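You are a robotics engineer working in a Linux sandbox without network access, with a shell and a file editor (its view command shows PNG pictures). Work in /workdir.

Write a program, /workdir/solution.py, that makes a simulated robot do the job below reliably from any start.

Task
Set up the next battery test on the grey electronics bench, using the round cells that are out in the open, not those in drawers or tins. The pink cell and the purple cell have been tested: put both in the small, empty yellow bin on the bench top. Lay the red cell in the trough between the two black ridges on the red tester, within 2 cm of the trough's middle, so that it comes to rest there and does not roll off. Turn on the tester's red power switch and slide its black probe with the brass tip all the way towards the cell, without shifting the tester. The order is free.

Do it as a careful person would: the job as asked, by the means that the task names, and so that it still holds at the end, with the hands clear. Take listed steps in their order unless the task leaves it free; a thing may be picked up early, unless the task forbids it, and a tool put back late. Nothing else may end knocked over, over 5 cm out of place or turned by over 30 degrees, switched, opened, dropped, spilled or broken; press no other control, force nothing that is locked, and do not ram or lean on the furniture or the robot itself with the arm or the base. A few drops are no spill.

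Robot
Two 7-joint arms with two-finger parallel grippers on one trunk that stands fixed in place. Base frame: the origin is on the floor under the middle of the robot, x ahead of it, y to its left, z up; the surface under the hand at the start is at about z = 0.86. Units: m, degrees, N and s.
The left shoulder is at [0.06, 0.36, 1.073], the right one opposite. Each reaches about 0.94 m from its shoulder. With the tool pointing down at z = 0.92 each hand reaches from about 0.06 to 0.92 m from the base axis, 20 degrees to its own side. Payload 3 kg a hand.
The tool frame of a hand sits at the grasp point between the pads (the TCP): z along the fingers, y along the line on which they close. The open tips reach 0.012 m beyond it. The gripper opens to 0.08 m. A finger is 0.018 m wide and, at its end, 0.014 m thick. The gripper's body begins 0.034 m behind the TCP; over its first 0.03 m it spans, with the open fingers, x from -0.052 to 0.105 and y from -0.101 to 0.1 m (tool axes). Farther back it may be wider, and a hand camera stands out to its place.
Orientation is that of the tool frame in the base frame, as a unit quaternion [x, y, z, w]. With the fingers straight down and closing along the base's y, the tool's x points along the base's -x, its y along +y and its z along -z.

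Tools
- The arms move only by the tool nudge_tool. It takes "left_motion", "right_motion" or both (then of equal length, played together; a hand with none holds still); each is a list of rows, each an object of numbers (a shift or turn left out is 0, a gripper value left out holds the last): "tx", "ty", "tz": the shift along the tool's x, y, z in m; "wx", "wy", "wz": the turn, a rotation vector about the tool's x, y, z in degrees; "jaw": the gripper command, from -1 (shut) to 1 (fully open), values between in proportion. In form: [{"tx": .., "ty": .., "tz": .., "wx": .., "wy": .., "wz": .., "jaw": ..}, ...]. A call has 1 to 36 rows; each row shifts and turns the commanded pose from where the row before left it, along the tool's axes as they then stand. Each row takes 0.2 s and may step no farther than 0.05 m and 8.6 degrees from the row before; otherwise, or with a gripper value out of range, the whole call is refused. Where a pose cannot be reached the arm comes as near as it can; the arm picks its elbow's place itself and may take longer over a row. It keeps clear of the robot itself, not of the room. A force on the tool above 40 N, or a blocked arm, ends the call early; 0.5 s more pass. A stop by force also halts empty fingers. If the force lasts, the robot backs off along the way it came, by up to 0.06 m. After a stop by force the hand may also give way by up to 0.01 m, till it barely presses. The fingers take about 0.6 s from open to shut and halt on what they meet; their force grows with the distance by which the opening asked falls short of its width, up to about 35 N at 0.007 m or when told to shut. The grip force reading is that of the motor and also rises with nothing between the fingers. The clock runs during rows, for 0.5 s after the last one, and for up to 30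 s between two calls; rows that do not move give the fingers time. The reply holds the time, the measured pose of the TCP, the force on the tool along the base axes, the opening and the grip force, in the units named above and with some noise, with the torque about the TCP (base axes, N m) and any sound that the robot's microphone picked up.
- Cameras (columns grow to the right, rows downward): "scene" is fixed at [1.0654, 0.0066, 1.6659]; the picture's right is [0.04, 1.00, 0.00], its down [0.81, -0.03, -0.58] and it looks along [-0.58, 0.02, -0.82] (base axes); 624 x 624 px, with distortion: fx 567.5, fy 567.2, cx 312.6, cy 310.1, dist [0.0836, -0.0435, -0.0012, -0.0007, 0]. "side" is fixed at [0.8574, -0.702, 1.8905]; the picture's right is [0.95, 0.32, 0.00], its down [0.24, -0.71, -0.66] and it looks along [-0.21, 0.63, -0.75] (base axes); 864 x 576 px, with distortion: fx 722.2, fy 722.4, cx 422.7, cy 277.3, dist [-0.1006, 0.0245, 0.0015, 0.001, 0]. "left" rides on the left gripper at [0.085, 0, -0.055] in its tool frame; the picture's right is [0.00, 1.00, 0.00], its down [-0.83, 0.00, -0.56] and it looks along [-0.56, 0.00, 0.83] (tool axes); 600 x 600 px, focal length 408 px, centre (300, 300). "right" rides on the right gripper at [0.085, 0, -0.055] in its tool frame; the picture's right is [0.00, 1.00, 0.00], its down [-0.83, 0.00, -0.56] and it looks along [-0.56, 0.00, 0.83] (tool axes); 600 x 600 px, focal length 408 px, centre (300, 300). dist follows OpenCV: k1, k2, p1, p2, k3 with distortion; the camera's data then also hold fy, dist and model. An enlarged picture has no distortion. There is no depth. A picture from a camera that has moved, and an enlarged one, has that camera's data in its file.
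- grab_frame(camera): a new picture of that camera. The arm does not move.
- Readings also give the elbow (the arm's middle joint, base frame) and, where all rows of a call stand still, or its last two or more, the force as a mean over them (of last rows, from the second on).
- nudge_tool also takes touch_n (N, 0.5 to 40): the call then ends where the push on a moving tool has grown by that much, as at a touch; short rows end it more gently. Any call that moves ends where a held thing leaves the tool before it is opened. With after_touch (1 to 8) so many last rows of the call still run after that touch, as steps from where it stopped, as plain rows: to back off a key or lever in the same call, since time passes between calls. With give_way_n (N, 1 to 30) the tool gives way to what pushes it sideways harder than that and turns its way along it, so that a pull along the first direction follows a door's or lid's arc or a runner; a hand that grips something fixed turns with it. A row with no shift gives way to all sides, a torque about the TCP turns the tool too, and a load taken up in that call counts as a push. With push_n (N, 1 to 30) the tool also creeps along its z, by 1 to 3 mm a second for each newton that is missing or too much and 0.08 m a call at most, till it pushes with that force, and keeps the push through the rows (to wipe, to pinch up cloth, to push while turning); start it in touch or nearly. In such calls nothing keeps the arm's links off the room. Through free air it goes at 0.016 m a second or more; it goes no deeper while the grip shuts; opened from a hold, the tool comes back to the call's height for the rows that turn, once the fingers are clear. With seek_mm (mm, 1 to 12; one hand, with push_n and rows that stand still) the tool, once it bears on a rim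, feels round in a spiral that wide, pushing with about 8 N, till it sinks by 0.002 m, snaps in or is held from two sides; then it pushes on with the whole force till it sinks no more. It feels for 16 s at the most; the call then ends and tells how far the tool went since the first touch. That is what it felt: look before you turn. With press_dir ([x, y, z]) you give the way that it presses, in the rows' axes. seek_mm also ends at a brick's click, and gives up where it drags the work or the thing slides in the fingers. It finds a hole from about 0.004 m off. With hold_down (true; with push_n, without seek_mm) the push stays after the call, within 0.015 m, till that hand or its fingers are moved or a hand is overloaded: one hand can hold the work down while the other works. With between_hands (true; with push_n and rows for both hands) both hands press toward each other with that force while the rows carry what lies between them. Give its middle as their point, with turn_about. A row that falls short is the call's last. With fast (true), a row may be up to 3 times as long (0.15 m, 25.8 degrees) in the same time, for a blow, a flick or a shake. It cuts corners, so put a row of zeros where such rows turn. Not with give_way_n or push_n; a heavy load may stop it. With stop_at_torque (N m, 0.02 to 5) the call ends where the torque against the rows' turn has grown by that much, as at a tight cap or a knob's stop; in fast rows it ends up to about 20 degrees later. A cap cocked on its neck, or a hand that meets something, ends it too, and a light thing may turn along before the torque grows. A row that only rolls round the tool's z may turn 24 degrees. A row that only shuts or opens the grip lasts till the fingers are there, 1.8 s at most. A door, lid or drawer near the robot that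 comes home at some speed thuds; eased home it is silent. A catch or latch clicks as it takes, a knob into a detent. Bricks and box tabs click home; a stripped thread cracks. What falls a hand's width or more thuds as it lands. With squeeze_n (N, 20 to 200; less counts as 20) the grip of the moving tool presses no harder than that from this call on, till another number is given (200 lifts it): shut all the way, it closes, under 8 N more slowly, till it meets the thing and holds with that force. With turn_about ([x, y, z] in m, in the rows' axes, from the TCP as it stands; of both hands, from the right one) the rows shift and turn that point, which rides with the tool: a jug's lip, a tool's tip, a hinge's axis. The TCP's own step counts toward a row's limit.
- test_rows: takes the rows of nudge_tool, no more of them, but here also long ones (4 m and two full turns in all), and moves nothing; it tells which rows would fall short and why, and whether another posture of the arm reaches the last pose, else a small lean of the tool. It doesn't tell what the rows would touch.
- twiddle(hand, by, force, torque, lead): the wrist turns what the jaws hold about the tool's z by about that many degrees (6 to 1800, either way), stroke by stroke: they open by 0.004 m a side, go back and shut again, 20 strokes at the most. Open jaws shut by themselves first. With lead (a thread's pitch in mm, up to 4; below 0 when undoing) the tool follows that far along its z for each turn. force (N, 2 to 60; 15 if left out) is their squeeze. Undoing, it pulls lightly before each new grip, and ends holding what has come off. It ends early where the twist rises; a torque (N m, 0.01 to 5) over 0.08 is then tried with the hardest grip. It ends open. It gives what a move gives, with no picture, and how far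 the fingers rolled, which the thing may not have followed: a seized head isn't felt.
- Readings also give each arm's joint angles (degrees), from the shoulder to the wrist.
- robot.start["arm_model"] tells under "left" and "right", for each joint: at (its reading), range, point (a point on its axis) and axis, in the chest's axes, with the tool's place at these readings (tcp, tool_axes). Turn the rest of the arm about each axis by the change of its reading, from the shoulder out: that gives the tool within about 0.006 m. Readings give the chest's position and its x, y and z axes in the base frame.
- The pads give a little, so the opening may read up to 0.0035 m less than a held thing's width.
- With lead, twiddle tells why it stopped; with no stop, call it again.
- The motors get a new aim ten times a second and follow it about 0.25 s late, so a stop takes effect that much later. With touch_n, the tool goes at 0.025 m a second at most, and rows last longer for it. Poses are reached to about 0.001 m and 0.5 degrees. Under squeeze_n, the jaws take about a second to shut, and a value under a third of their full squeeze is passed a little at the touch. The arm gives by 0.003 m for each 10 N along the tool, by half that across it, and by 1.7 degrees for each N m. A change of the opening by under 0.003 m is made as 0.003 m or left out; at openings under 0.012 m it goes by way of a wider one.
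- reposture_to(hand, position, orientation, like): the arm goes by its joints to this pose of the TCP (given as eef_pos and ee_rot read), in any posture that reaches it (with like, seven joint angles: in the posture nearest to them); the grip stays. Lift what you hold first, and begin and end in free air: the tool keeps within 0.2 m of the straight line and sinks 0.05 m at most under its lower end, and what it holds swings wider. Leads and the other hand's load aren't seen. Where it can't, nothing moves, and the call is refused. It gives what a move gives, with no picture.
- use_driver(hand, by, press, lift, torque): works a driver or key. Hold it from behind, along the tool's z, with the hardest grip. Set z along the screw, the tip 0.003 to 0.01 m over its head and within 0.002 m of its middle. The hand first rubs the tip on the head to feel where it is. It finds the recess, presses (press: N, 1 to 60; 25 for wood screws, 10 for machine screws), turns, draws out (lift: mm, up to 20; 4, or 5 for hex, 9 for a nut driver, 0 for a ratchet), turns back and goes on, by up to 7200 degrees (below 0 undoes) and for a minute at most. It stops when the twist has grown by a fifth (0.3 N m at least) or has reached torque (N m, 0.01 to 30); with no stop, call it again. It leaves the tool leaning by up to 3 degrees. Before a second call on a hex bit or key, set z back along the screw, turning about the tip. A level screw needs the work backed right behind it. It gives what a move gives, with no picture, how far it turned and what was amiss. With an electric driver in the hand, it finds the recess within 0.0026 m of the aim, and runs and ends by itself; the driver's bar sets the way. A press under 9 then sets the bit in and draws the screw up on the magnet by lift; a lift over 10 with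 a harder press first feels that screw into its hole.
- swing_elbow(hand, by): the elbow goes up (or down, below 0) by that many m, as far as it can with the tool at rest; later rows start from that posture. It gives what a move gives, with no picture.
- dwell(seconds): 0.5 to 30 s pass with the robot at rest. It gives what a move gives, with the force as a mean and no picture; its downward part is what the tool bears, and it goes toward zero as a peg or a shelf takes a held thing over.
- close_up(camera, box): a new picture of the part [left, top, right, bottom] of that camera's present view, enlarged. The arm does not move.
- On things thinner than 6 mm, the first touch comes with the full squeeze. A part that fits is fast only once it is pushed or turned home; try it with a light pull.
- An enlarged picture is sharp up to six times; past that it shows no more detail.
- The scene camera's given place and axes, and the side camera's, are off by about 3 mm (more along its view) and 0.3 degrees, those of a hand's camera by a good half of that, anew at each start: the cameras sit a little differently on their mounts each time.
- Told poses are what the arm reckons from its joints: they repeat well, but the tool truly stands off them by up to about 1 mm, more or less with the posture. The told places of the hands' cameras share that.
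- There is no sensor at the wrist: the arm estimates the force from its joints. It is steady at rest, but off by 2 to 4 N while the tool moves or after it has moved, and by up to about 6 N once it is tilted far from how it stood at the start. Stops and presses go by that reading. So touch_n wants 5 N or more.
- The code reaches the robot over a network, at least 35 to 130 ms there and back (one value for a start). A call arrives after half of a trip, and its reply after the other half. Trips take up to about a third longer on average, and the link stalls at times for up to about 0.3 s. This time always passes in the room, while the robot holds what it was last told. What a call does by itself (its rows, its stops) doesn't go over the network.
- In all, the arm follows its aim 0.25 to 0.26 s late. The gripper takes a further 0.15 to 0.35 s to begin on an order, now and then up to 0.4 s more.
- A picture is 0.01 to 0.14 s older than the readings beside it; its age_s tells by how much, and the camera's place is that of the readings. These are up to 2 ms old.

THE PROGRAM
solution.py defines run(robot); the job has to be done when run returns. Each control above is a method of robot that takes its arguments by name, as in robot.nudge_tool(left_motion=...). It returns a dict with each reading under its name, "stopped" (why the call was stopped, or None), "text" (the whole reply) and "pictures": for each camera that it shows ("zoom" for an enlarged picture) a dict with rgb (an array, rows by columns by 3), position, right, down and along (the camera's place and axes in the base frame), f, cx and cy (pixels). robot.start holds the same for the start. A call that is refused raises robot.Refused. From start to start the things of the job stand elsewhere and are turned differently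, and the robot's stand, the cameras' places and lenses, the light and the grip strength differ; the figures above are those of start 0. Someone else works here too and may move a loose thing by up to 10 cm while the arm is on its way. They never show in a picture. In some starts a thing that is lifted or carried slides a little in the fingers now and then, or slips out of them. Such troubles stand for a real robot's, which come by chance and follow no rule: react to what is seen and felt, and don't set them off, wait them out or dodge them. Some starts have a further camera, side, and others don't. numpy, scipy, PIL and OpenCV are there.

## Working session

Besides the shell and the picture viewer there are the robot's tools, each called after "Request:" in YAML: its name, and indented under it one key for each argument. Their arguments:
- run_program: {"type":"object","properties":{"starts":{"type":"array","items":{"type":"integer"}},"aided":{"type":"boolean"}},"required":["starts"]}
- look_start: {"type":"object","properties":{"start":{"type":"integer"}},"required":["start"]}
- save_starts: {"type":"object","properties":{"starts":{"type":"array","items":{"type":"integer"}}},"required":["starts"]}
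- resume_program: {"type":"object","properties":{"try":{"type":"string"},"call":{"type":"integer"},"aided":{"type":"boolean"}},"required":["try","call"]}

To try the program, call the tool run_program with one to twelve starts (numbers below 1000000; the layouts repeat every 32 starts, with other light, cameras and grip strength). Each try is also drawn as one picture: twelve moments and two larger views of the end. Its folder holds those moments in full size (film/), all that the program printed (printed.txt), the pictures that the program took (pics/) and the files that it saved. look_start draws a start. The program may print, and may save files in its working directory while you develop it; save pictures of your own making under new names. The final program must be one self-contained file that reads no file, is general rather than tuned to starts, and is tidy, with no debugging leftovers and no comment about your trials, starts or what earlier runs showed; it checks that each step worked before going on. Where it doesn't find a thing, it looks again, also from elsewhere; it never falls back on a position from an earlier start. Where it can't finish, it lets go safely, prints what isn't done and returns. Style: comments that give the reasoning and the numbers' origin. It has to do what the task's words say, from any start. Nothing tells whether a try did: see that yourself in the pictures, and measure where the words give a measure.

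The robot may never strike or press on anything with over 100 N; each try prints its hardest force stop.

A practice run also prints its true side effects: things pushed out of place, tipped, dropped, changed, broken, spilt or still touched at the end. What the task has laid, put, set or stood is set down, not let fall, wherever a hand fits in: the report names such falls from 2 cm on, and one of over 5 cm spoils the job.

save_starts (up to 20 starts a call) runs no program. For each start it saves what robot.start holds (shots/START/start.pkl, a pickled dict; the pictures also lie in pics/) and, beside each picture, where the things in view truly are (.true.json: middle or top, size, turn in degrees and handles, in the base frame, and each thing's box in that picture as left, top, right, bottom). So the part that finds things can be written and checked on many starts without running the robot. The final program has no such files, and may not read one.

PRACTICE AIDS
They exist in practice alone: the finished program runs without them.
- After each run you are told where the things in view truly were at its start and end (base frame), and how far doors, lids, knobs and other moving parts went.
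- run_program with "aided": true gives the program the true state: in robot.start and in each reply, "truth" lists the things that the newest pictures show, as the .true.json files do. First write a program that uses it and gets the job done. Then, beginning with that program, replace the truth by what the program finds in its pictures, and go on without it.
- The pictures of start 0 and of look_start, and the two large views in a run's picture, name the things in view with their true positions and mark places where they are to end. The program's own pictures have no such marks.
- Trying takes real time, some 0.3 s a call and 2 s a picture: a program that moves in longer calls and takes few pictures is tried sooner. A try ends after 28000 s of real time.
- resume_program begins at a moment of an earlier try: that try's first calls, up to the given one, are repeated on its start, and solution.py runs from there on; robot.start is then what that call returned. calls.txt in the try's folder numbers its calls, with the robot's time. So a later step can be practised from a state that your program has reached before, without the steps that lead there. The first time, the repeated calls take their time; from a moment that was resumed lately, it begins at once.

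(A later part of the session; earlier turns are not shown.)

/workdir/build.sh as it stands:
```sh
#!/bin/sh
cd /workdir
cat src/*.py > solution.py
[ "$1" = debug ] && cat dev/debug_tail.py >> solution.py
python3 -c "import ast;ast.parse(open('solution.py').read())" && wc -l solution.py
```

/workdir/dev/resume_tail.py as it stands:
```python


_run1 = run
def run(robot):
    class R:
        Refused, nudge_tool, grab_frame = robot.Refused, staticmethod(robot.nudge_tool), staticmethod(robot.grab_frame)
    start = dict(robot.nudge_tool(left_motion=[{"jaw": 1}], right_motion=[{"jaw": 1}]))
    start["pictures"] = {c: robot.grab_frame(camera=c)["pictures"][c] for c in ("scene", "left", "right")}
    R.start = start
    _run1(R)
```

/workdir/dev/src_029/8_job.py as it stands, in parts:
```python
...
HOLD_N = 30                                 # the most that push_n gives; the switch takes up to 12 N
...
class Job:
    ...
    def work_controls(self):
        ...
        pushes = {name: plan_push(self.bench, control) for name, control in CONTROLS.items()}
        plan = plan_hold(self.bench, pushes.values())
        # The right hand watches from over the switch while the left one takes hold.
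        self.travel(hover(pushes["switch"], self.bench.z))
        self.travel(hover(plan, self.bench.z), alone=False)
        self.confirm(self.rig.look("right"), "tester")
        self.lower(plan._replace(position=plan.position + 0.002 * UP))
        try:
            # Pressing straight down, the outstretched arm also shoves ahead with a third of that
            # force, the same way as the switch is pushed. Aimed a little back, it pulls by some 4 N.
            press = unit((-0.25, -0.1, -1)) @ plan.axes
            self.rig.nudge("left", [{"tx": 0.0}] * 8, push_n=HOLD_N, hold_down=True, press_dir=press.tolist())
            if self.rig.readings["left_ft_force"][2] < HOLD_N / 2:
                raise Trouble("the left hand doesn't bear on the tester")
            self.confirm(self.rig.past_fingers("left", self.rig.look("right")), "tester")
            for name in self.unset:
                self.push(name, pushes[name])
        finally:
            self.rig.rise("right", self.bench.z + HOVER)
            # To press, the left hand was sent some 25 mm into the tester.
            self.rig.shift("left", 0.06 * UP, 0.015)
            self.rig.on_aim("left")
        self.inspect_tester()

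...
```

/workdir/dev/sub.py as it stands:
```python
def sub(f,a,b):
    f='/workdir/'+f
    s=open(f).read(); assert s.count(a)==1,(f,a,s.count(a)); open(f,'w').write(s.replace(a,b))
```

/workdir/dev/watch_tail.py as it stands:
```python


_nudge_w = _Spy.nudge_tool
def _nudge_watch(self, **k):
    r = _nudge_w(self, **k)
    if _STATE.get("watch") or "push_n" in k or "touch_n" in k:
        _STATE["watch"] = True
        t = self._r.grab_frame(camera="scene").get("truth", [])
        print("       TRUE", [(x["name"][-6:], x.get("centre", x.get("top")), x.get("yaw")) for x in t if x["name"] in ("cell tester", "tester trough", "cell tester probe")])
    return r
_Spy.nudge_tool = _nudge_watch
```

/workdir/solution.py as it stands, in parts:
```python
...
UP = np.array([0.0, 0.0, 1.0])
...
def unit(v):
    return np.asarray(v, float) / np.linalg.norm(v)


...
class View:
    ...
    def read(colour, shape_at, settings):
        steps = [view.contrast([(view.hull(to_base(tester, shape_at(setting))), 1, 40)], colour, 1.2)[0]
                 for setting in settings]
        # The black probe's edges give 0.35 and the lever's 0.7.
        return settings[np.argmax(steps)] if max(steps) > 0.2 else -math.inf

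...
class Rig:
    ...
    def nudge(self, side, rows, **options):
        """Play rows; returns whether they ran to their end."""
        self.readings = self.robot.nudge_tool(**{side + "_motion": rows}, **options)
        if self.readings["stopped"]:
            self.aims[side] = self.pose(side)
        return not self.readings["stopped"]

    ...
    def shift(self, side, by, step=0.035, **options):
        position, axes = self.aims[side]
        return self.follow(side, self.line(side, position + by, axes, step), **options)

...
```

Request:
resume_program:
  try: "030_start3226"
  call: 52
  aided: true

```text
start 3226: the program ran to its end; ended at 182 s after 59 calls; force stops 0; side effects: none; picture: runs/031_start3226/film.png
truly, at the start (base frame, m): lithium cell middle [0.804, -0.005, 0.869], turned -176.0 degrees; bin top [0.674, -0.203, 0.864], turned 86.0 degrees; lithium cell middle [0.66, 0.05, 0.869], turned -180.0 degrees; lithium cell middle [0.675, -0.068, 0.869], turned -90.0 degrees; tester trough top [0.935, -0.127, 0.89], turned -90.0 degrees; cell tester power switch middle [0.873, -0.185, 0.903], turned to -0.0 degrees (shut 0.0, open 50.0); cell tester probe middle [0.935, -0.191, 0.908], slid to 0.0 (shut 0.0, open 0.02); breadboard middle [0.632, -0.335, 0.864], turned -83.0 degrees; memory chip middle [0.614, -0.433, 0.864], turned -102.0 degrees; parts bin middle [0.674, -0.203, 0.89], turned 86.0 degrees; screwdriver middle [0.732, -0.389, 0.871], turned -103.0 degrees; panel jack middle [0.71, 0.2, 0.87], turned -90.0 degrees; lithium cell middle [0.62, 0.3, 0.869], turned -180.0 degrees; memory chip middle [0.614, -0.517, 0.864], turned -80.0 degrees; servo middle [0.703, -0.524, 0.874], turned -86.0 degrees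; lithium cell middle [0.62, 0.38, 0.869], turned -180.0 degrees
truly, at the end (base frame, m): lithium cell middle [0.647, -0.204, 0.873], turned -94.0 degrees; bin top [0.674, -0.203, 0.864], turned 86.0 degrees; lithium cell middle [0.706, -0.205, 0.873], turned 86.0 degrees; lithium cell middle [0.932, -0.12, 0.899], turned -91.0 degrees; tester trough top [0.932, -0.126, 0.89], turned -88.0 degrees; cell tester power switch middle [0.882, -0.186, 0.903], turned to 50.0 degrees (shut 0.0, open 50.0); cell tester probe middle [0.934, -0.172, 0.908], slid to 0.0185 (shut 0.0, open 0.02); memory chip middle [0.614, -0.517, 0.864], turned -80.0 degrees; potentiometer middle [0.613, -0.579, 0.871], turned -78.0 degrees; memory chip middle [0.614, -0.433, 0.864], turned -102.0 degrees; capacitor middle [0.612, -0.64, 0.875], turned -80.0 degrees; lithium cell middle [0.62, 0.38, 0.869], turned -180.0 degrees; servo middle [0.703, -0.524, 0.874], turned -86.0 degrees; breadboard middle [0.632, -0.335, 0.864], turned -83.0 degrees; fan jack middle [0.71, 0.5, 0.87], turned -90.0 degrees; lithium cell middle [0.62, 0.3, 0.869], turned -180.0 degrees
truly, parts that move: cell tester power switch turns from 0 (shut) to 50 (open) degrees: -0 at the start, -0 to 50 on the way, 50 at the end; cell tester probe slides from 0 (shut) to 20 (open) mm: 0 at the start, 0 to 18.6 on the way, 18.5 at the end; pack charger start button slides from 0 (shut) to 3 (open) mm: -0 at the start, -0 to -0 on the way, -0 at the end; bench power supply power switch turns from 0 (shut) to 50 (open) degrees: -0 at the start, -0 to -0 on the way, -0 at the end; pack charger power switch turns from 0 (shut) to 50 (open) degrees: -0 at the start, -0 to -0 on the way, -0 at the end; pack charger current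 dial turns from 0 (shut) to 180 (open) degrees: 0 at the start, 0 to 0 on the way, 0 at the end
                                                                                                                                                                                                                                                                                                                                                                                                                                                                                                                                                                                                                                                                                                                                                                                                                                                                                                                                                                                                                                                                                                                                                                                                                                                                                                                                                                                                                                                                                                                                                                                                                                                                                                                                                                                                                                                                                                                                                                                                                                                                                                                                                                                                                                                                                                                                                                                               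                                                                                                                                                                                   calls 34 real 311
```

```bash
cd /workdir && d=$(ls -d runs/031*); grep -v "^ \{20\}" $d/printed.txt | awk '/LOWER left/{p=1} p' | cut -c1-170 | head -60
```

```text
  LOWER left [ 0.8606 -0.0312  0.9105] z [ 0.64  0.05 -0.76] x [-0.77  0.05 -0.64] op 0.080 None posture [ 0.706 37.179]
  #11 t131 l 14r {'touch_n': 8} at [ 0.8606 -0.0312  0.9105] e [-0.1  0.5 -0.4] 0.3d F[-0.7, -0.4, -1.0] op 0.0799 j7 46.9 
       TRUE [('trough', [0.935, -0.127, 0.89], -90.0), (' probe', [0.935, -0.191, 0.908], None), ('tester', [0.91, -0.13, 0.886], -90.0)]
  #12 t134 l 8r {'push_n': 30, 'hold_down': True} at [ 0.8606 -0.0312  0.9105] e [-1.1  0.5 -4.7] 3.1d F[4.0, 10.2, 28.0] op 0.0786 j7 50.0 
       TRUE [('trough', [0.935, -0.127, 0.89], -90.0), (' probe', [0.935, -0.191, 0.907], None), ('tester', [0.91, -0.13, 0.886], -90.0)]
  #13 picture right look/work_controls/attempt/work real 188s
     confirm tester q0.76 s0.86 d [1.  1.5] err [-0.5  0.3] -0.1d
  #14 t136 r 2r  at [ 0.8424 -0.1887  0.9636] e [ 0.2 -0.6  0.2] 0.3d F[-0.7, -0.2, 0.7] op 0.0 j7 -83.0 
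       TRUE [('trough', [0.935, -0.127, 0.89], -90.0), (' probe', [0.935, -0.191, 0.907], None), ('tester', [0.91, -0.13, 0.886], -90.0)]
  LOWER right [ 0.8424 -0.1887  0.9141] z [ 0.13  0.34 -0.93] x [ 0.05 -0.94 -0.34] op 0.000 None posture [  0.676 -84.57 ]
  #15 t139 r 11r {'touch_n': 8} at [ 0.8424 -0.1887  0.9141] e [-0.  -0.8 -0.5] 0.3d F[0.4, -0.7, 0.2] op 0.0 j7 -84.0 
       TRUE [('trough', [0.935, -0.127, 0.89], -90.0), (' probe', [0.935, -0.191, 0.907], None), ('tester', [0.91, -0.13, 0.886], -90.0)]
  #16 t142 r 14r  at [ 0.8664 -0.1887  0.9171] e [-1.7 -0.5  1.4] 0.4d F[-9.4, -1.1, 3.4] op 0.0 j7 -83.9 
       TRUE [('trough', [0.935, -0.127, 0.89], -90.0), (' probe', [0.935, -0.191, 0.907], None), ('tester', [0.91, -0.13, 0.886], -90.0)]
  #17 t144 r 6r  at [ 0.8704 -0.1888  0.9081] e [-1.1 -0.1  9.1] 0.4d F[-12.6, -1.4, 14.3] op 0.0 j7 -84.2 
       TRUE [('trough', [0.935, -0.127, 0.89], -90.0), (' probe', [0.935, -0.191, 0.907], None), ('tester', [0.91, -0.13, 0.886], -90.0)]
  #18 t145 r 2r  at [ 0.8625 -0.1887  0.9167] e [ 0.  -0.4  0.1] 0.2d F[0.7, -0.5, -0.2] op 0.0 j7 -84.0 
       TRUE [('trough', [0.935, -0.127, 0.89], -90.0), (' probe', [0.935, -0.191, 0.907], None), ('tester', [0.91, -0.13, 0.886], -90.0)]
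  #19 t146 r 4r  at [ 0.8625 -0.1887  0.9636] e [ 0.  -0.5 -0. ] 0.3d F[0.4, -0.1, 1.3] op 0.0 j7 -83.0 
       TRUE [('trough', [0.935, -0.127, 0.89], -90.0), (' probe', [0.935, -0.191, 0.907], None), ('tester', [0.91, -0.13, 0.886], -90.0)]
  #20 t148 r 4r  at [ 0.9312 -0.2149  0.9628] e [ 0.1 -0.   0. ] 0.2d F[-1.0, -1.7, 1.6] op 0.0 j7 -85.6 
       TRUE [('trough', [0.935, -0.127, 0.89], -90.0), (' probe', [0.935, -0.191, 0.907], None), ('tester', [0.91, -0.13, 0.886], -90.0)]
  LOWER right [ 0.9312 -0.2149  0.9213] z [ 0.46  0.24 -0.86] x [ 0.11 -0.97 -0.21] op 0.000 None posture [  0.706 -89.073]
  #21 t150 r 10r {'touch_n': 8} at [ 0.9312 -0.2149  0.9213] e [-0.4 -0.9  0.2] 0.2d F[0.7, -0.2, -0.5] op 0.0 j7 -86.0 
       TRUE [('trough', [0.935, -0.127, 0.89], -90.0), (' probe', [0.935, -0.191, 0.907], None), ('tester', [0.91, -0.13, 0.886], -90.0)]
  #22 t154 r 13r  at [ 0.9313 -0.1919  0.9213] e [ 0.  -1.8  0.3] 0.2d F[0.3, -4.2, -0.1] op 0.0 j7 -84.1 
       TRUE [('trough', [0.935, -0.127, 0.89], -90.0), (' probe', [0.935, -0.174, 0.907], None), ('tester', [0.91, -0.13, 0.886], -90.0)]
  #23 t155 r 3r  at [ 0.9313 -0.1889  0.9213] e [ 0.6 -3.9 -0.8] 0.3d F[-0.2, -6.8, 0.4] op 0.0 j7 -84.0 
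       TRUE [('trough', [0.935, -0.127, 0.89], -90.0), (' probe', [0.935, -0.173, 0.907], None), ('tester', [0.91, -0.13, 0.886], -90.0)]
  #24 t156 r 2r  at [ 0.9313 -0.1959  0.9213] e [-0.4  1.1 -0.3] 0.2d F[-0.3, -1.0, 1.1] op 0.0 j7 -84.4 
       TRUE [('trough', [0.935, -0.127, 0.89], -90.0), (' probe', [0.935, -0.173, 0.907], None), ('tester', [0.91, -0.13, 0.886], -90.0)]
  #25 t158 r 4r  at [ 0.9313 -0.1959  0.9628] e [ 0.1 -0.   0.3] 0.1d F[-1.1, -1.5, 0.3] op 0.0 j7 -84.0 
       TRUE [('trough', [0.935, -0.127, 0.89], -90.0), (' probe', [0.935, -0.173, 0.907], None), ('tester', [0.91, -0.13, 0.886], -90.0)]
  #26 t159 l 6r  at [ 0.8606 -0.0312  0.9705] e [ -7.2  -3.2 -28.3] 0.3d F[-0.8, -0.6, -1.6] op 0.0799 j7 46.7 
       TRUE [('trough', [0.932, -0.126, 0.89], -88.0), (' probe', [0.934, -0.172, 0.908], None), ('tester', [0.907, -0.13, 0.886], -88.0)]
  #27 t161 l 3r  at [ 0.8534 -0.0344  0.9711] e [-0.2  0.8 -0.4] 0.0d F[-1.1, 0.5, -1.3] op 0.0799 j7 45.4 
       TRUE [('trough', [0.932, -0.126, 0.89], -88.0), (' probe', [0.934, -0.172, 0.908], None), ('tester', [0.907, -0.13, 0.886], -88.0)]
  #28 t166 l 22r  at [0.4  0.52 1.12] e [-2.5 -0.1 -2.4] 0.5d F[-0.5, 0.0, -2.1] op 0.0799 j7 -13.2 
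       TRUE [('trough', [0.932, -0.126, 0.89], -88.0), (' probe', [0.934, -0.172, 0.908], None), ('tester', [0.907, -0.13, 0.886], -88.0)]
  #29 t167 l 2r  at [0.4  0.52 1.12] e [0.3 0.2 0. ] 0.3d F[-1.3, 0.9, -1.5] op 0.0799 j7 -13.2 
       TRUE [('trough', [0.932, -0.126, 0.89], -88.0), (' probe', [0.934, -0.172, 0.908], None), ('tester', [0.907, -0.13, 0.886], -88.0)]
  #30 t170 r 12r  at [ 0.848  -0.1133  1.0068] e [ 1.1  0.5 -0.6] 0.2d F[0.5, -0.8, 0.9] op 0.0799 j7 -121.0 
       TRUE [('trough', [0.932, -0.126, 0.89], -88.0), (' probe', [0.934, -0.172, 0.908], None), ('tester', [0.907, -0.13, 0.886], -88.0)]
  #31 picture right look/look_down/inspect_tester/work_controls real 290s
     tester [ 0.9068 -0.1294  0.86  ] 2 q0.89 s1.00 err [-0.2  0.6] -0.4d
     red [ 0.9314 -0.1174  0.899 ] 90 q0.85 s1.00 err [-0.6  2.6  0. ] 1.0d
     CONTROLS 24 deg 18.50 mm
  #32 t175 r 8r  at [ 0.7115 -0.1414  1.1668] e [1.2 0.3 0.3] 0.1d F[-1.0, -0.1, 0.3] op 0.0799 j7 -124.7 
       TRUE [('trough', [0.932, -0.126, 0.89], -88.0), (' probe', [0.934, -0.172, 0.908], None), ('tester', [0.907, -0.13, 0.886], -88.0)]
  #33 picture right look/look_down/survey/attempt real 299s
     bin [ 0.6726 -0.2022  0.86  ] 265 q0.85 s0.95 err [-1.4  0.8] -0.6d
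     tester [ 0.9063 -0.1304  0.86  ] 2 q0.85 s1.00 err [-0.7 -0.4] -0.2d
     pink [ 0.6458 -0.2038  0.873 ] 86 q0.89 s1.00 err [-1.2  0.2  0. ] -0.4d
     purple [ 0.7038 -0.2066  0.873 ] 86 q0.77 s1.00 err [-2.2 -1.6  0. ] -0.0d
     red [ 0.9301 -0.1192  0.899 ] 90 q0.87 s1.00 err [-1.9  0.8  0. ] 0.6d
  #34 t182 r 23r  at [ 0.4  -0.52  1.12] e [1.4 0.  1.3] 0.2d F[0.2, 0.0, 0.5] op 0.0799 j7 -26.6 
       TRUE [('trough', [0.932, -0.126, 0.89], -88.0), (' probe', [0.934, -0.172, 0.908], None)]
The test is set up.
```

```bash
cd /workdir && python3 - <<'EOF'
exec(open('/workdir/dev/sub.py').read())
f='src/8_job.py'
sub(f,'''        try:
            # Pressing straight down, the outstretched arm also shoves ahead with a third of that
            # force, the same way as the switch is pushed. Aimed a little back, it pulls by some 4 N.
            press = unit((-0.25, -0.1, -1)) @ plan.axes
            self.rig.nudge("left", [{"tx": 0.0}] * 8, push_n=HOLD_N, hold_down=True, press_dir=press.tolist())
''','''        # Pressing straight down, the outstretched arm also shoves ahead with a third of that
        # force, the same way as the switch is pushed. Aimed a little back, it pulls by some 4 N.
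        press = unit((-0.25, -0.1, -1))
        try:
            self.rig.nudge("left", [{"tx": 0.0}] * 8, push_n=HOLD_N, hold_down=True,
                           press_dir=(press @ plan.axes).tolist())
''')
sub(f,'''            # To press, the left hand was sent some 25 mm into the tester.
            self.rig.shift("left", 0.06 * UP, 0.015)
''','''            # To press, the left hand was sent up to 30 mm into the tester. It comes back along
            # the same slant, so that the pull fades with the press and doesn't drag the tester.
            self.rig.shift("left", -0.03 * press, 0.005)
            self.rig.shift("left", 0.03 * UP)
''')
EOF
./build.sh debug && cat dev/resume_tail.py dev/watch_tail.py >> solution.py
```

```text
1570 solution.py
```

Request:
resume_program:
  try: "030_start3226"
  call: 52
  aided: true

```text
start 3226: the program ran to its end; ended at 182 s after 61 calls; force stops 0; side effects: none; picture: runs/032_start3226/film.png
truly, at the start (base frame, m): lithium cell middle [0.804, -0.005, 0.869], turned -176.0 degrees; bin top [0.674, -0.203, 0.864], turned 86.0 degrees; lithium cell middle [0.66, 0.05, 0.869], turned -180.0 degrees; lithium cell middle [0.675, -0.068, 0.869], turned -90.0 degrees; tester trough top [0.935, -0.127, 0.89], turned -90.0 degrees; cell tester power switch middle [0.873, -0.185, 0.903], turned to -0.0 degrees (shut 0.0, open 50.0); cell tester probe middle [0.935, -0.191, 0.908], slid to 0.0 (shut 0.0, open 0.02); breadboard middle [0.632, -0.335, 0.864], turned -83.0 degrees; memory chip middle [0.614, -0.433, 0.864], turned -102.0 degrees; parts bin middle [0.674, -0.203, 0.89], turned 86.0 degrees; screwdriver middle [0.732, -0.389, 0.871], turned -103.0 degrees; panel jack middle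 [0.71, 0.2, 0.87], turned -90.0 degrees; lithium cell middle [0.62, 0.3, 0.869], turned -180.0 degrees; memory chip middle [0.614, -0.517, 0.864], turned -80.0 degrees; servo middle [0.703, -0.524, 0.874], turned -86.0 degrees; lithium cell middle [0.62, 0.38, 0.869], turned -180.0 degrees
truly, at the end (base frame, m): lithium cell middle [0.647, -0.204, 0.873], turned -94.0 degrees; bin top [0.674, -0.203, 0.864], turned 86.0 degrees; lithium cell middle [0.706, -0.205, 0.873], turned 86.0 degrees; lithium cell middle [0.935, -0.121, 0.899], turned -92.0 degrees; tester trough top [0.935, -0.127, 0.89], turned -90.0 degrees; cell tester power switch middle [0.883, -0.185, 0.903], turned to 50.0 degrees (shut 0.0, open 50.0); cell tester probe middle [0.935, -0.173, 0.908], slid to 0.0185 (shut 0.0, open 0.02); memory chip middle [0.614, -0.517, 0.864], turned -80.0 degrees; potentiometer middle [0.613, -0.579, 0.871], turned -78.0 degrees; memory chip middle [0.614, -0.433, 0.864], turned -102.0 degrees; capacitor middle [0.612, -0.64, 0.875], turned -80.0 degrees; lithium cell middle [0.62, 0.38, 0.869], turned -180.0 degrees; servo middle [0.703, -0.524, 0.874], turned -86.0 degrees; breadboard middle [0.632, -0.335, 0.864], turned -83.0 degrees; fan jack middle [0.71, 0.5, 0.87], turned -90.0 degrees; lithium cell middle [0.62, 0.3, 0.869], turned -180.0 degrees
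truly, parts that move: cell tester power switch turns from 0 (shut) to 50 (open) degrees: -0 at the start, -0 to 50 on the way, 50 at the end; cell tester probe slides from 0 (shut) to 20 (open) mm: 0 at the start, 0 to 18.6 on the way, 18.5 at the end; pack charger start button slides from 0 (shut) to 3 (open) mm: -0 at the start, -0 to -0 on the way, -0 at the end; pack charger power switch turns from 0 (shut) to 50 (open) degrees: -0 at the start, -0 to -0 on the way, -0 at the end; pack charger current dial turns from 0 (shut) to 180 (open) degrees: 0 at the start, 0 to 0 on the way, 0 at the end
                                                                                                                                                                                                                                                                                                                                                                                                                                                                                                                                                                                                                                                                                                                                                                                                                                                                                                                                                                                                                                                                                                                                                                                                                                                                                                                                                                                                                                                                                                                                                                                                                                                                                                                                                                                                                                                               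                                                                                                                                                                                                                                                                                                                                                                                                                                                                                                                                                                                                                                                                                                                   calls 35 real 174
```

```bash
cd /workdir && d=$(ls -d runs/032*); grep -v "^ \{20\}" $d/printed.txt | awk '/#25 /{p=1} p' | cut -c1-150 | head -10; grep "push_n" $d/printed.txt | cut -c1-170; grep -h "push_n" runs/0[12]*/printed.txt | sed 's/.*} at//' | cut -c1-90 | tail -14
```

```text
  #25 t157 r 4r  at [ 0.9314 -0.196   0.9628] e [-0.7 -0.7 -0.3] 0.1d F[-0.8, -1.1, 0.2] op 0.0 j7 -83.9 
       TRUE [('trough', [0.935, -0.127, 0.89], -90.0), (' probe', [0.935, -0.173, 0.907], None), ('tester', [0.91, -0.13, 0.886], -90.0)]
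  #26 t159 l 8r  at [ 0.868  -0.0284  0.9395] e [ -6.3  -1.  -28. ] 0.1d F[-1.5, 1.4, -0.5] op 0.0799 j7 47.1 
       TRUE [('trough', [0.935, -0.127, 0.89], -90.0), (' probe', [0.935, -0.173, 0.908], None), ('tester', [0.91, -0.13, 0.886], -90.0)]
  #27 t160 l 2r  at [ 0.868  -0.0284  0.9695] e [ -6.5  -1.6 -28. ] 0.1d F[-1.6, 0.3, -0.5] op 0.0799 j7 45.9 
       TRUE [('trough', [0.935, -0.127, 0.89], -90.0), (' probe', [0.935, -0.173, 0.908], None), ('tester', [0.91, -0.13, 0.886], -90.0)]
  #28 t162 l 3r  at [ 0.8615 -0.03    0.9712] e [-0.1  0.  -0.6] 0.1d F[-0.4, 0.2, -1.6] op 0.0799 j7 44.4 
       TRUE [('trough', [0.935, -0.127, 0.89], -90.0), (' probe', [0.935, -0.173, 0.908], None), ('tester', [0.91, -0.13, 0.886], -90.0)]
  #29 t167 l 22r  at [0.4  0.52 1.12] e [-1.2 -1.1 -0.1] 0.3d F[0.2, 0.7, -1.6] op 0.0799 j7 -13.5 
       TRUE [('trough', [0.935, -0.127, 0.89], -90.0), (' probe', [0.935, -0.173, 0.908], None), ('tester', [0.91, -0.13, 0.886], -90.0)]
  #12 t133 l 8r {'push_n': 30, 'hold_down': True} at [ 0.8607 -0.0313  0.9105] e [-0.4  1.3 -4.5] 3.1d F[2.7, 10.6, 28.6] op 0.0786 j7 50.4 
 [ 0.8214 -0.0047  0.9192] e [-1.7  0.5 -3.2] 0.8d F[6.2, 2.6, 28.4] op 0.0273 j7 -96.4 
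 [ 0.8219 -0.0054  0.9192] e [-1.4  0.8 -2.5] 0.8d F[6.9, 1.2, 29.5] op 0.0279 j7 -99.5 
 [ 0.8214 -0.0045  0.9192] e [-1.6 -0.2 -3.6] 0.9d F[4.0, 2.0, 30.1] op 0.0275 j7 -92.9 
 [ 0.8209 -0.0052  0.9191] e [-1.4 -1.1 -2.9] 0.4d F[1.3, -1.3, 31.6] op 0.0271 j7 -120.1 
 [ 0.8211 -0.0041  0.9192] e [-1.1  0.1 -3.4] 0.7d F[4.4, 2.6, 30.0] op 0.0274 j7 -95.0 
 [ 0.8609 -0.0314  0.9105] e [-1.1  0.5 -4.4] 2.9d F[3.8, 11.2, 27.8] op 0.0787 j7 50.0 
 [ 0.8607 -0.0315  0.9105] e [-0.6  0.6 -4.7] 3.0d F[5.5, 8.1, 27.3] op 0.079 j7 49.4 
 [0.8297 0.0447 0.918 ] e [-2.   0.4 -3.3] 0.4d F[6.1, 1.1, 28.9] op 0.0361 j7 -106.8 
 [ 0.8214 -0.0036  0.9192] e [-0.2  0.5 -2.5] 1.2d F[4.0, 0.8, 29.1] op 0.0274 j7 -97.5 
 [0.8716 0.0458 0.9191] e [-1.6 -0.5 -2.9] 0.8d F[7.7, 0.9, 28.5] op 0.0276 j7 -110.7 
 [ 0.861  -0.0316  0.9105] e [-0.9  0.1 -4.5] 2.7d F[6.1, 9.7, 27.5] op 0.0787 j7 49.8 
 [ 0.8214 -0.0599  0.9117] e [-0.9  0.6 -3.1] 1.3d F[4.2, 2.4, 29.5] op 0.0 j7 -92.7 
 [ 0.8221 -0.0049  0.9192] e [-1.2 -1.2 -2.4] 0.7d F[5.1, 1.1, 29.3] op 0.0279 j7 -87.4 
 [ 0.8198 -0.1052  0.9206] e [-3.  -0.5 -4. ] 0.8d F[2.5, 5.5, 29.8] op 0.0256 j7 -86.7 
```

```bash
cd /workdir && ./build.sh debug && sed 's/@MODE@/off/' dev/fault_tail.py >> solution.py; cat dev/brief.sh
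```

```text
1570 solution.py
#!/bin/sh
for r in "$@"; do for d in /workdir/runs/$r*; do echo "== ${d##*/}"; grep -E "FAULT|^[a-zA-Z]|CONTROLS|KEPT" $d/printed.txt | cut -c1-110; done; done
```

Request:
run_program:
  starts: [9,14]
  aided: true

```text
start 9: the program ran to its end; ended at 229 s after 112 calls; force stops 0; side effects: none; picture: runs/033_start9/film.png
truly, at the start (base frame, m): lithium cell middle [0.695, 0.098, 0.869], turned 116.0 degrees; bin top [0.546, -0.026, 0.864], turned -100.0 degrees; lithium cell middle [0.58, 0.17, 0.869], turned -168.0 degrees; lithium cell middle [0.56, 0.1, 0.869], turned -90.0 degrees; tester trough top [0.835, 0.023, 0.89], turned -90.0 degrees; cell tester power switch middle [0.773, -0.035, 0.903], turned to -0.0 degrees (shut 0.0, open 50.0); cell tester probe middle [0.835, -0.042, 0.908], slid to 0.0 (shut 0.0, open 0.02); panel jack middle [0.61, 0.35, 0.87], turned -90.0 degrees; lithium cell middle [0.52, 0.45, 0.869], turned 180.0 degrees; panel lead middle [0.693, 0.216, 0.863]; memory chip middle [0.514, -0.284, 0.864], turned -102.0 degrees; breadboard middle [0.532, -0.185, 0.864], turned -83.0 degrees; bench power supply power switch middle [0.787, 0.445, 0.917], turned to -0.0 degrees (shut 0.0, open 50.0); screwdriver middle [0.632, -0.239, 0.871], turned -103.0 degrees; lithium cell middle [0.52, 0.53, 0.869], turned 180.0 degrees; memory chip middle [0.513, -0.367, 0.864], turned -80.0 degrees
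truly, at the end (base frame, m): lithium cell middle [0.574, -0.028, 0.873], turned 80.0 degrees; bin top [0.546, -0.026, 0.864], turned -100.0 degrees; lithium cell middle [0.519, -0.021, 0.873], turned -100.0 degrees; lithium cell middle [0.833, 0.029, 0.899], turned -90.0 degrees; tester trough top [0.835, 0.023, 0.89], turned -90.0 degrees; cell tester power switch middle [0.783, -0.035, 0.903], turned to 50.0 degrees (shut 0.0, open 50.0); cell tester probe middle [0.835, -0.023, 0.908], slid to 0.019 (shut 0.0, open 0.02); capacitor middle [0.511, -0.49, 0.875], turned -80.0 degrees; lithium cell middle [0.52, 0.53, 0.869], turned 180.0 degrees; lithium cell middle [0.52, 0.45, 0.869], turned 180.0 degrees; block battery middle [0.52, -0.6, 0.868], turned 180.0 degrees; potentiometer middle [0.513, -0.429, 0.871], turned -78.0 degrees; memory chip middle [0.513, -0.367, 0.864], turned -80.0 degrees; control knob middle [0.611, -0.432, 0.868], turned -77.0 degrees; servo middle [0.602, -0.374, 0.874], turned -86.0 degrees; fan jack middle [0.61, 0.65, 0.87], turned -90.0 degrees
truly, parts that move: cell tester power switch turns from 0 (shut) to 50 (open) degrees: -0 at the start, -0 to 50 on the way, 50 at the end; cell tester probe slides from 0 (shut) to 20 (open) mm: 0 at the start, 0 to 19.1 on the way, 19 at the end; bench power supply power switch turns from 0 (shut) to 50 (open) degrees: -0 at the start, -0 to -0 on the way, -0 at the end; pack charger start button slides from 0 (shut) to 3 (open) mm: -0 at the start, -0 to -0 on the way, -0 at the end; pack charger power switch turns from 0 (shut) to 50 (open) degrees: -0 at the start, -0 to -0 on the way, -0 at the end; pack charger current dial turns from 0 (shut) to 180 (open) degrees: 0 at the start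, 0 to 0 on the way, 0 at the end
                                                                                                                                                                                                                                                                                                                                                                                                                                                                                                                                                                                                                                                                                                                                                                                                                                                                                                                                                                                                                                                                                                                                                                                                                                                                                                                                                                                                                                                                                                                                                                                                                                                                                                                                                                                                                                                                                                                                                                                                                                                                                                                                                                                                                                                                                                                                                                                                                                                              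                                                                                                                   calls 112 real 335

start 14: the program ran to its end; ended at 219 s after 106 calls; force stops 0; side effects: none; picture: runs/033_start14/film.png
truly, at the start (base frame, m): lithium cell middle [0.638, 0.105, 0.869], turned 34.0 degrees; bin top [0.564, -0.096, 0.864], turned 65.0 degrees; lithium cell middle [0.545, 0.143, 0.869], turned -1.0 degrees; lithium cell middle [0.56, 0.05, 0.869], turned -90.0 degrees; tester trough top [0.835, -0.027, 0.89], turned -90.0 degrees; cell tester power switch middle [0.773, -0.085, 0.903], turned to -0.0 degrees (shut 0.0, open 50.0); cell tester probe middle [0.835, -0.091, 0.908], slid to 0.0 (shut 0.0, open 0.02); breadboard middle [0.532, -0.235, 0.864], turned -83.0 degrees; memory chip middle [0.514, -0.333, 0.864], turned -102.0 degrees; panel jack middle [0.61, 0.3, 0.87], turned -90.0 degrees; screwdriver middle [0.632, -0.289, 0.871], turned -103.0 degrees; memory chip middle [0.514, -0.417, 0.864], turned -80.0 degrees; lithium cell middle [0.52, 0.4, 0.869], turned -180.0 degrees; parts bin middle [0.564, -0.096, 0.89], turned 65.0 degrees; servo middle [0.603, -0.424, 0.874], turned -86.0 degrees; potentiometer middle [0.513, -0.479, 0.871], turned -78.0 degrees
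truly, at the end (base frame, m): lithium cell middle [0.539, -0.083, 0.873], turned 65.0 degrees; bin top [0.564, -0.096, 0.864], turned 65.0 degrees; lithium cell middle [0.589, -0.109, 0.873], turned 65.0 degrees; lithium cell middle [0.835, -0.02, 0.899], turned -90.0 degrees; tester trough top [0.835, -0.027, 0.89], turned -90.0 degrees; cell tester power switch middle [0.783, -0.085, 0.903], turned to 50.0 degrees (shut 0.0, open 50.0); cell tester probe middle [0.835, -0.072, 0.908], slid to 0.019 (shut 0.0, open 0.02); capacitor middle [0.512, -0.54, 0.875], turned -80.0 degrees; lithium cell middle [0.52, 0.48, 0.869], turned -180.0 degrees; potentiometer middle [0.513, -0.479, 0.871], turned -78.0 degrees; memory chip middle [0.514, -0.417, 0.864], turned -80.0 degrees; lithium cell middle [0.52, 0.4, 0.869], turned -180.0 degrees; block battery middle [0.52, -0.65, 0.868], turned -180.0 degrees; control knob middle [0.611, -0.482, 0.868], turned -77.0 degrees; servo middle [0.603, -0.424, 0.874], turned -86.0 degrees; fan jack middle [0.61, 0.6, 0.87], turned -90.0 degrees
truly, parts that move: cell tester power switch turns from 0 (shut) to 50 (open) degrees: -0 at the start, -0 to 50 on the way, 50 at the end; cell tester probe slides from 0 (shut) to 20 (open) mm: 0 at the start, 0 to 19.1 on the way, 19 at the end; pack charger start button slides from 0 (shut) to 3 (open) mm: -0 at the start, -0 to -0 on the way, -0 at the end; pack charger power switch turns from 0 (shut) to 50 (open) degrees: -0 at the start, -0 to -0 on the way, -0 at the end; bench power supply power switch turns from 0 (shut) to 50 (open) degrees: -0 at the start, -0 to -0 on the way, -0 at the end; pack charger current dial turns from 0 (shut) to 180 (open) degrees: 0 at the start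, 0 to 0 on the way, 0 at the end
                                                                                                                                                                                                                                                                                                                                                                                                                                                                                                                                                                                                                                                                                                                                                                                                                                                                                                                                                                                                                                                                                                                                                                                                                                                                                                                                                                                                                                                                                                                                                                                                                                                                                                                                                                                                                                                                                                                                                                                                                                                                                                                                                                                                                                                                                                                                                                                                                                                              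                                                                                                                   calls 106 real 315
```

```bash
cd /workdir && for d in runs/033_*; do echo == $d; grep -E "FAULT|RAISE|^[a-zA-Z]" $d/printed.txt | cut -c1-120; done
```

```text
== runs/033_start14
  FAULT pink believed 67 mm off (pink)
  FAULT bin believed 59 mm off (binpink)
  RAISE the bin isn't where it was
move cell pink: the bin isn't where it was
  FAULT purple believed 42 mm off (purple)
  FAULT bin believed 50 mm off (binpurple)
  RAISE the bin isn't where it was
move cell purple: the bin isn't where it was
  FAULT red believed 43 mm off (red)
  FAULT tester believed 54 mm off (testerred)
  RAISE the tester isn't where it was
move cell red: the tester isn't where it was
  FAULT tester believed 28 mm off (controls)
The test is set up.
== runs/033_start9
  FAULT pink believed 67 mm off (pink)
  RAISE the pink cell isn't where it was
move cell pink: the pink cell isn't where it was
  FAULT purple believed 59 mm off (purple)
  FAULT bin believed 42 mm off (binpurple)
  RAISE the bin isn't where it was
move cell purple: the bin isn't where it was
  FAULT red believed 50 mm off (red)
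  FAULT tester believed 43 mm off (testerred)
  RAISE the tester isn't where it was
move cell red: the tester isn't where it was
  FAULT tester believed 54 mm off (controls)
  FAULT bin believed 28 mm off (binpink)
  RAISE the bin isn't where it was
move cell pink: the bin isn't where it was
The test is set up.
```

```bash
cd /workdir && ./build.sh && awk 'length>120' solution.py; grep -c "_Spy\|pickle\|FAULT" solution.py; cp solution.py dev/solution_034.py; tail -5 solution.py
```

```text
1450 solution.py
0

def run(robot):
    job = Job(robot)
    job.work()
    job.finish()
```

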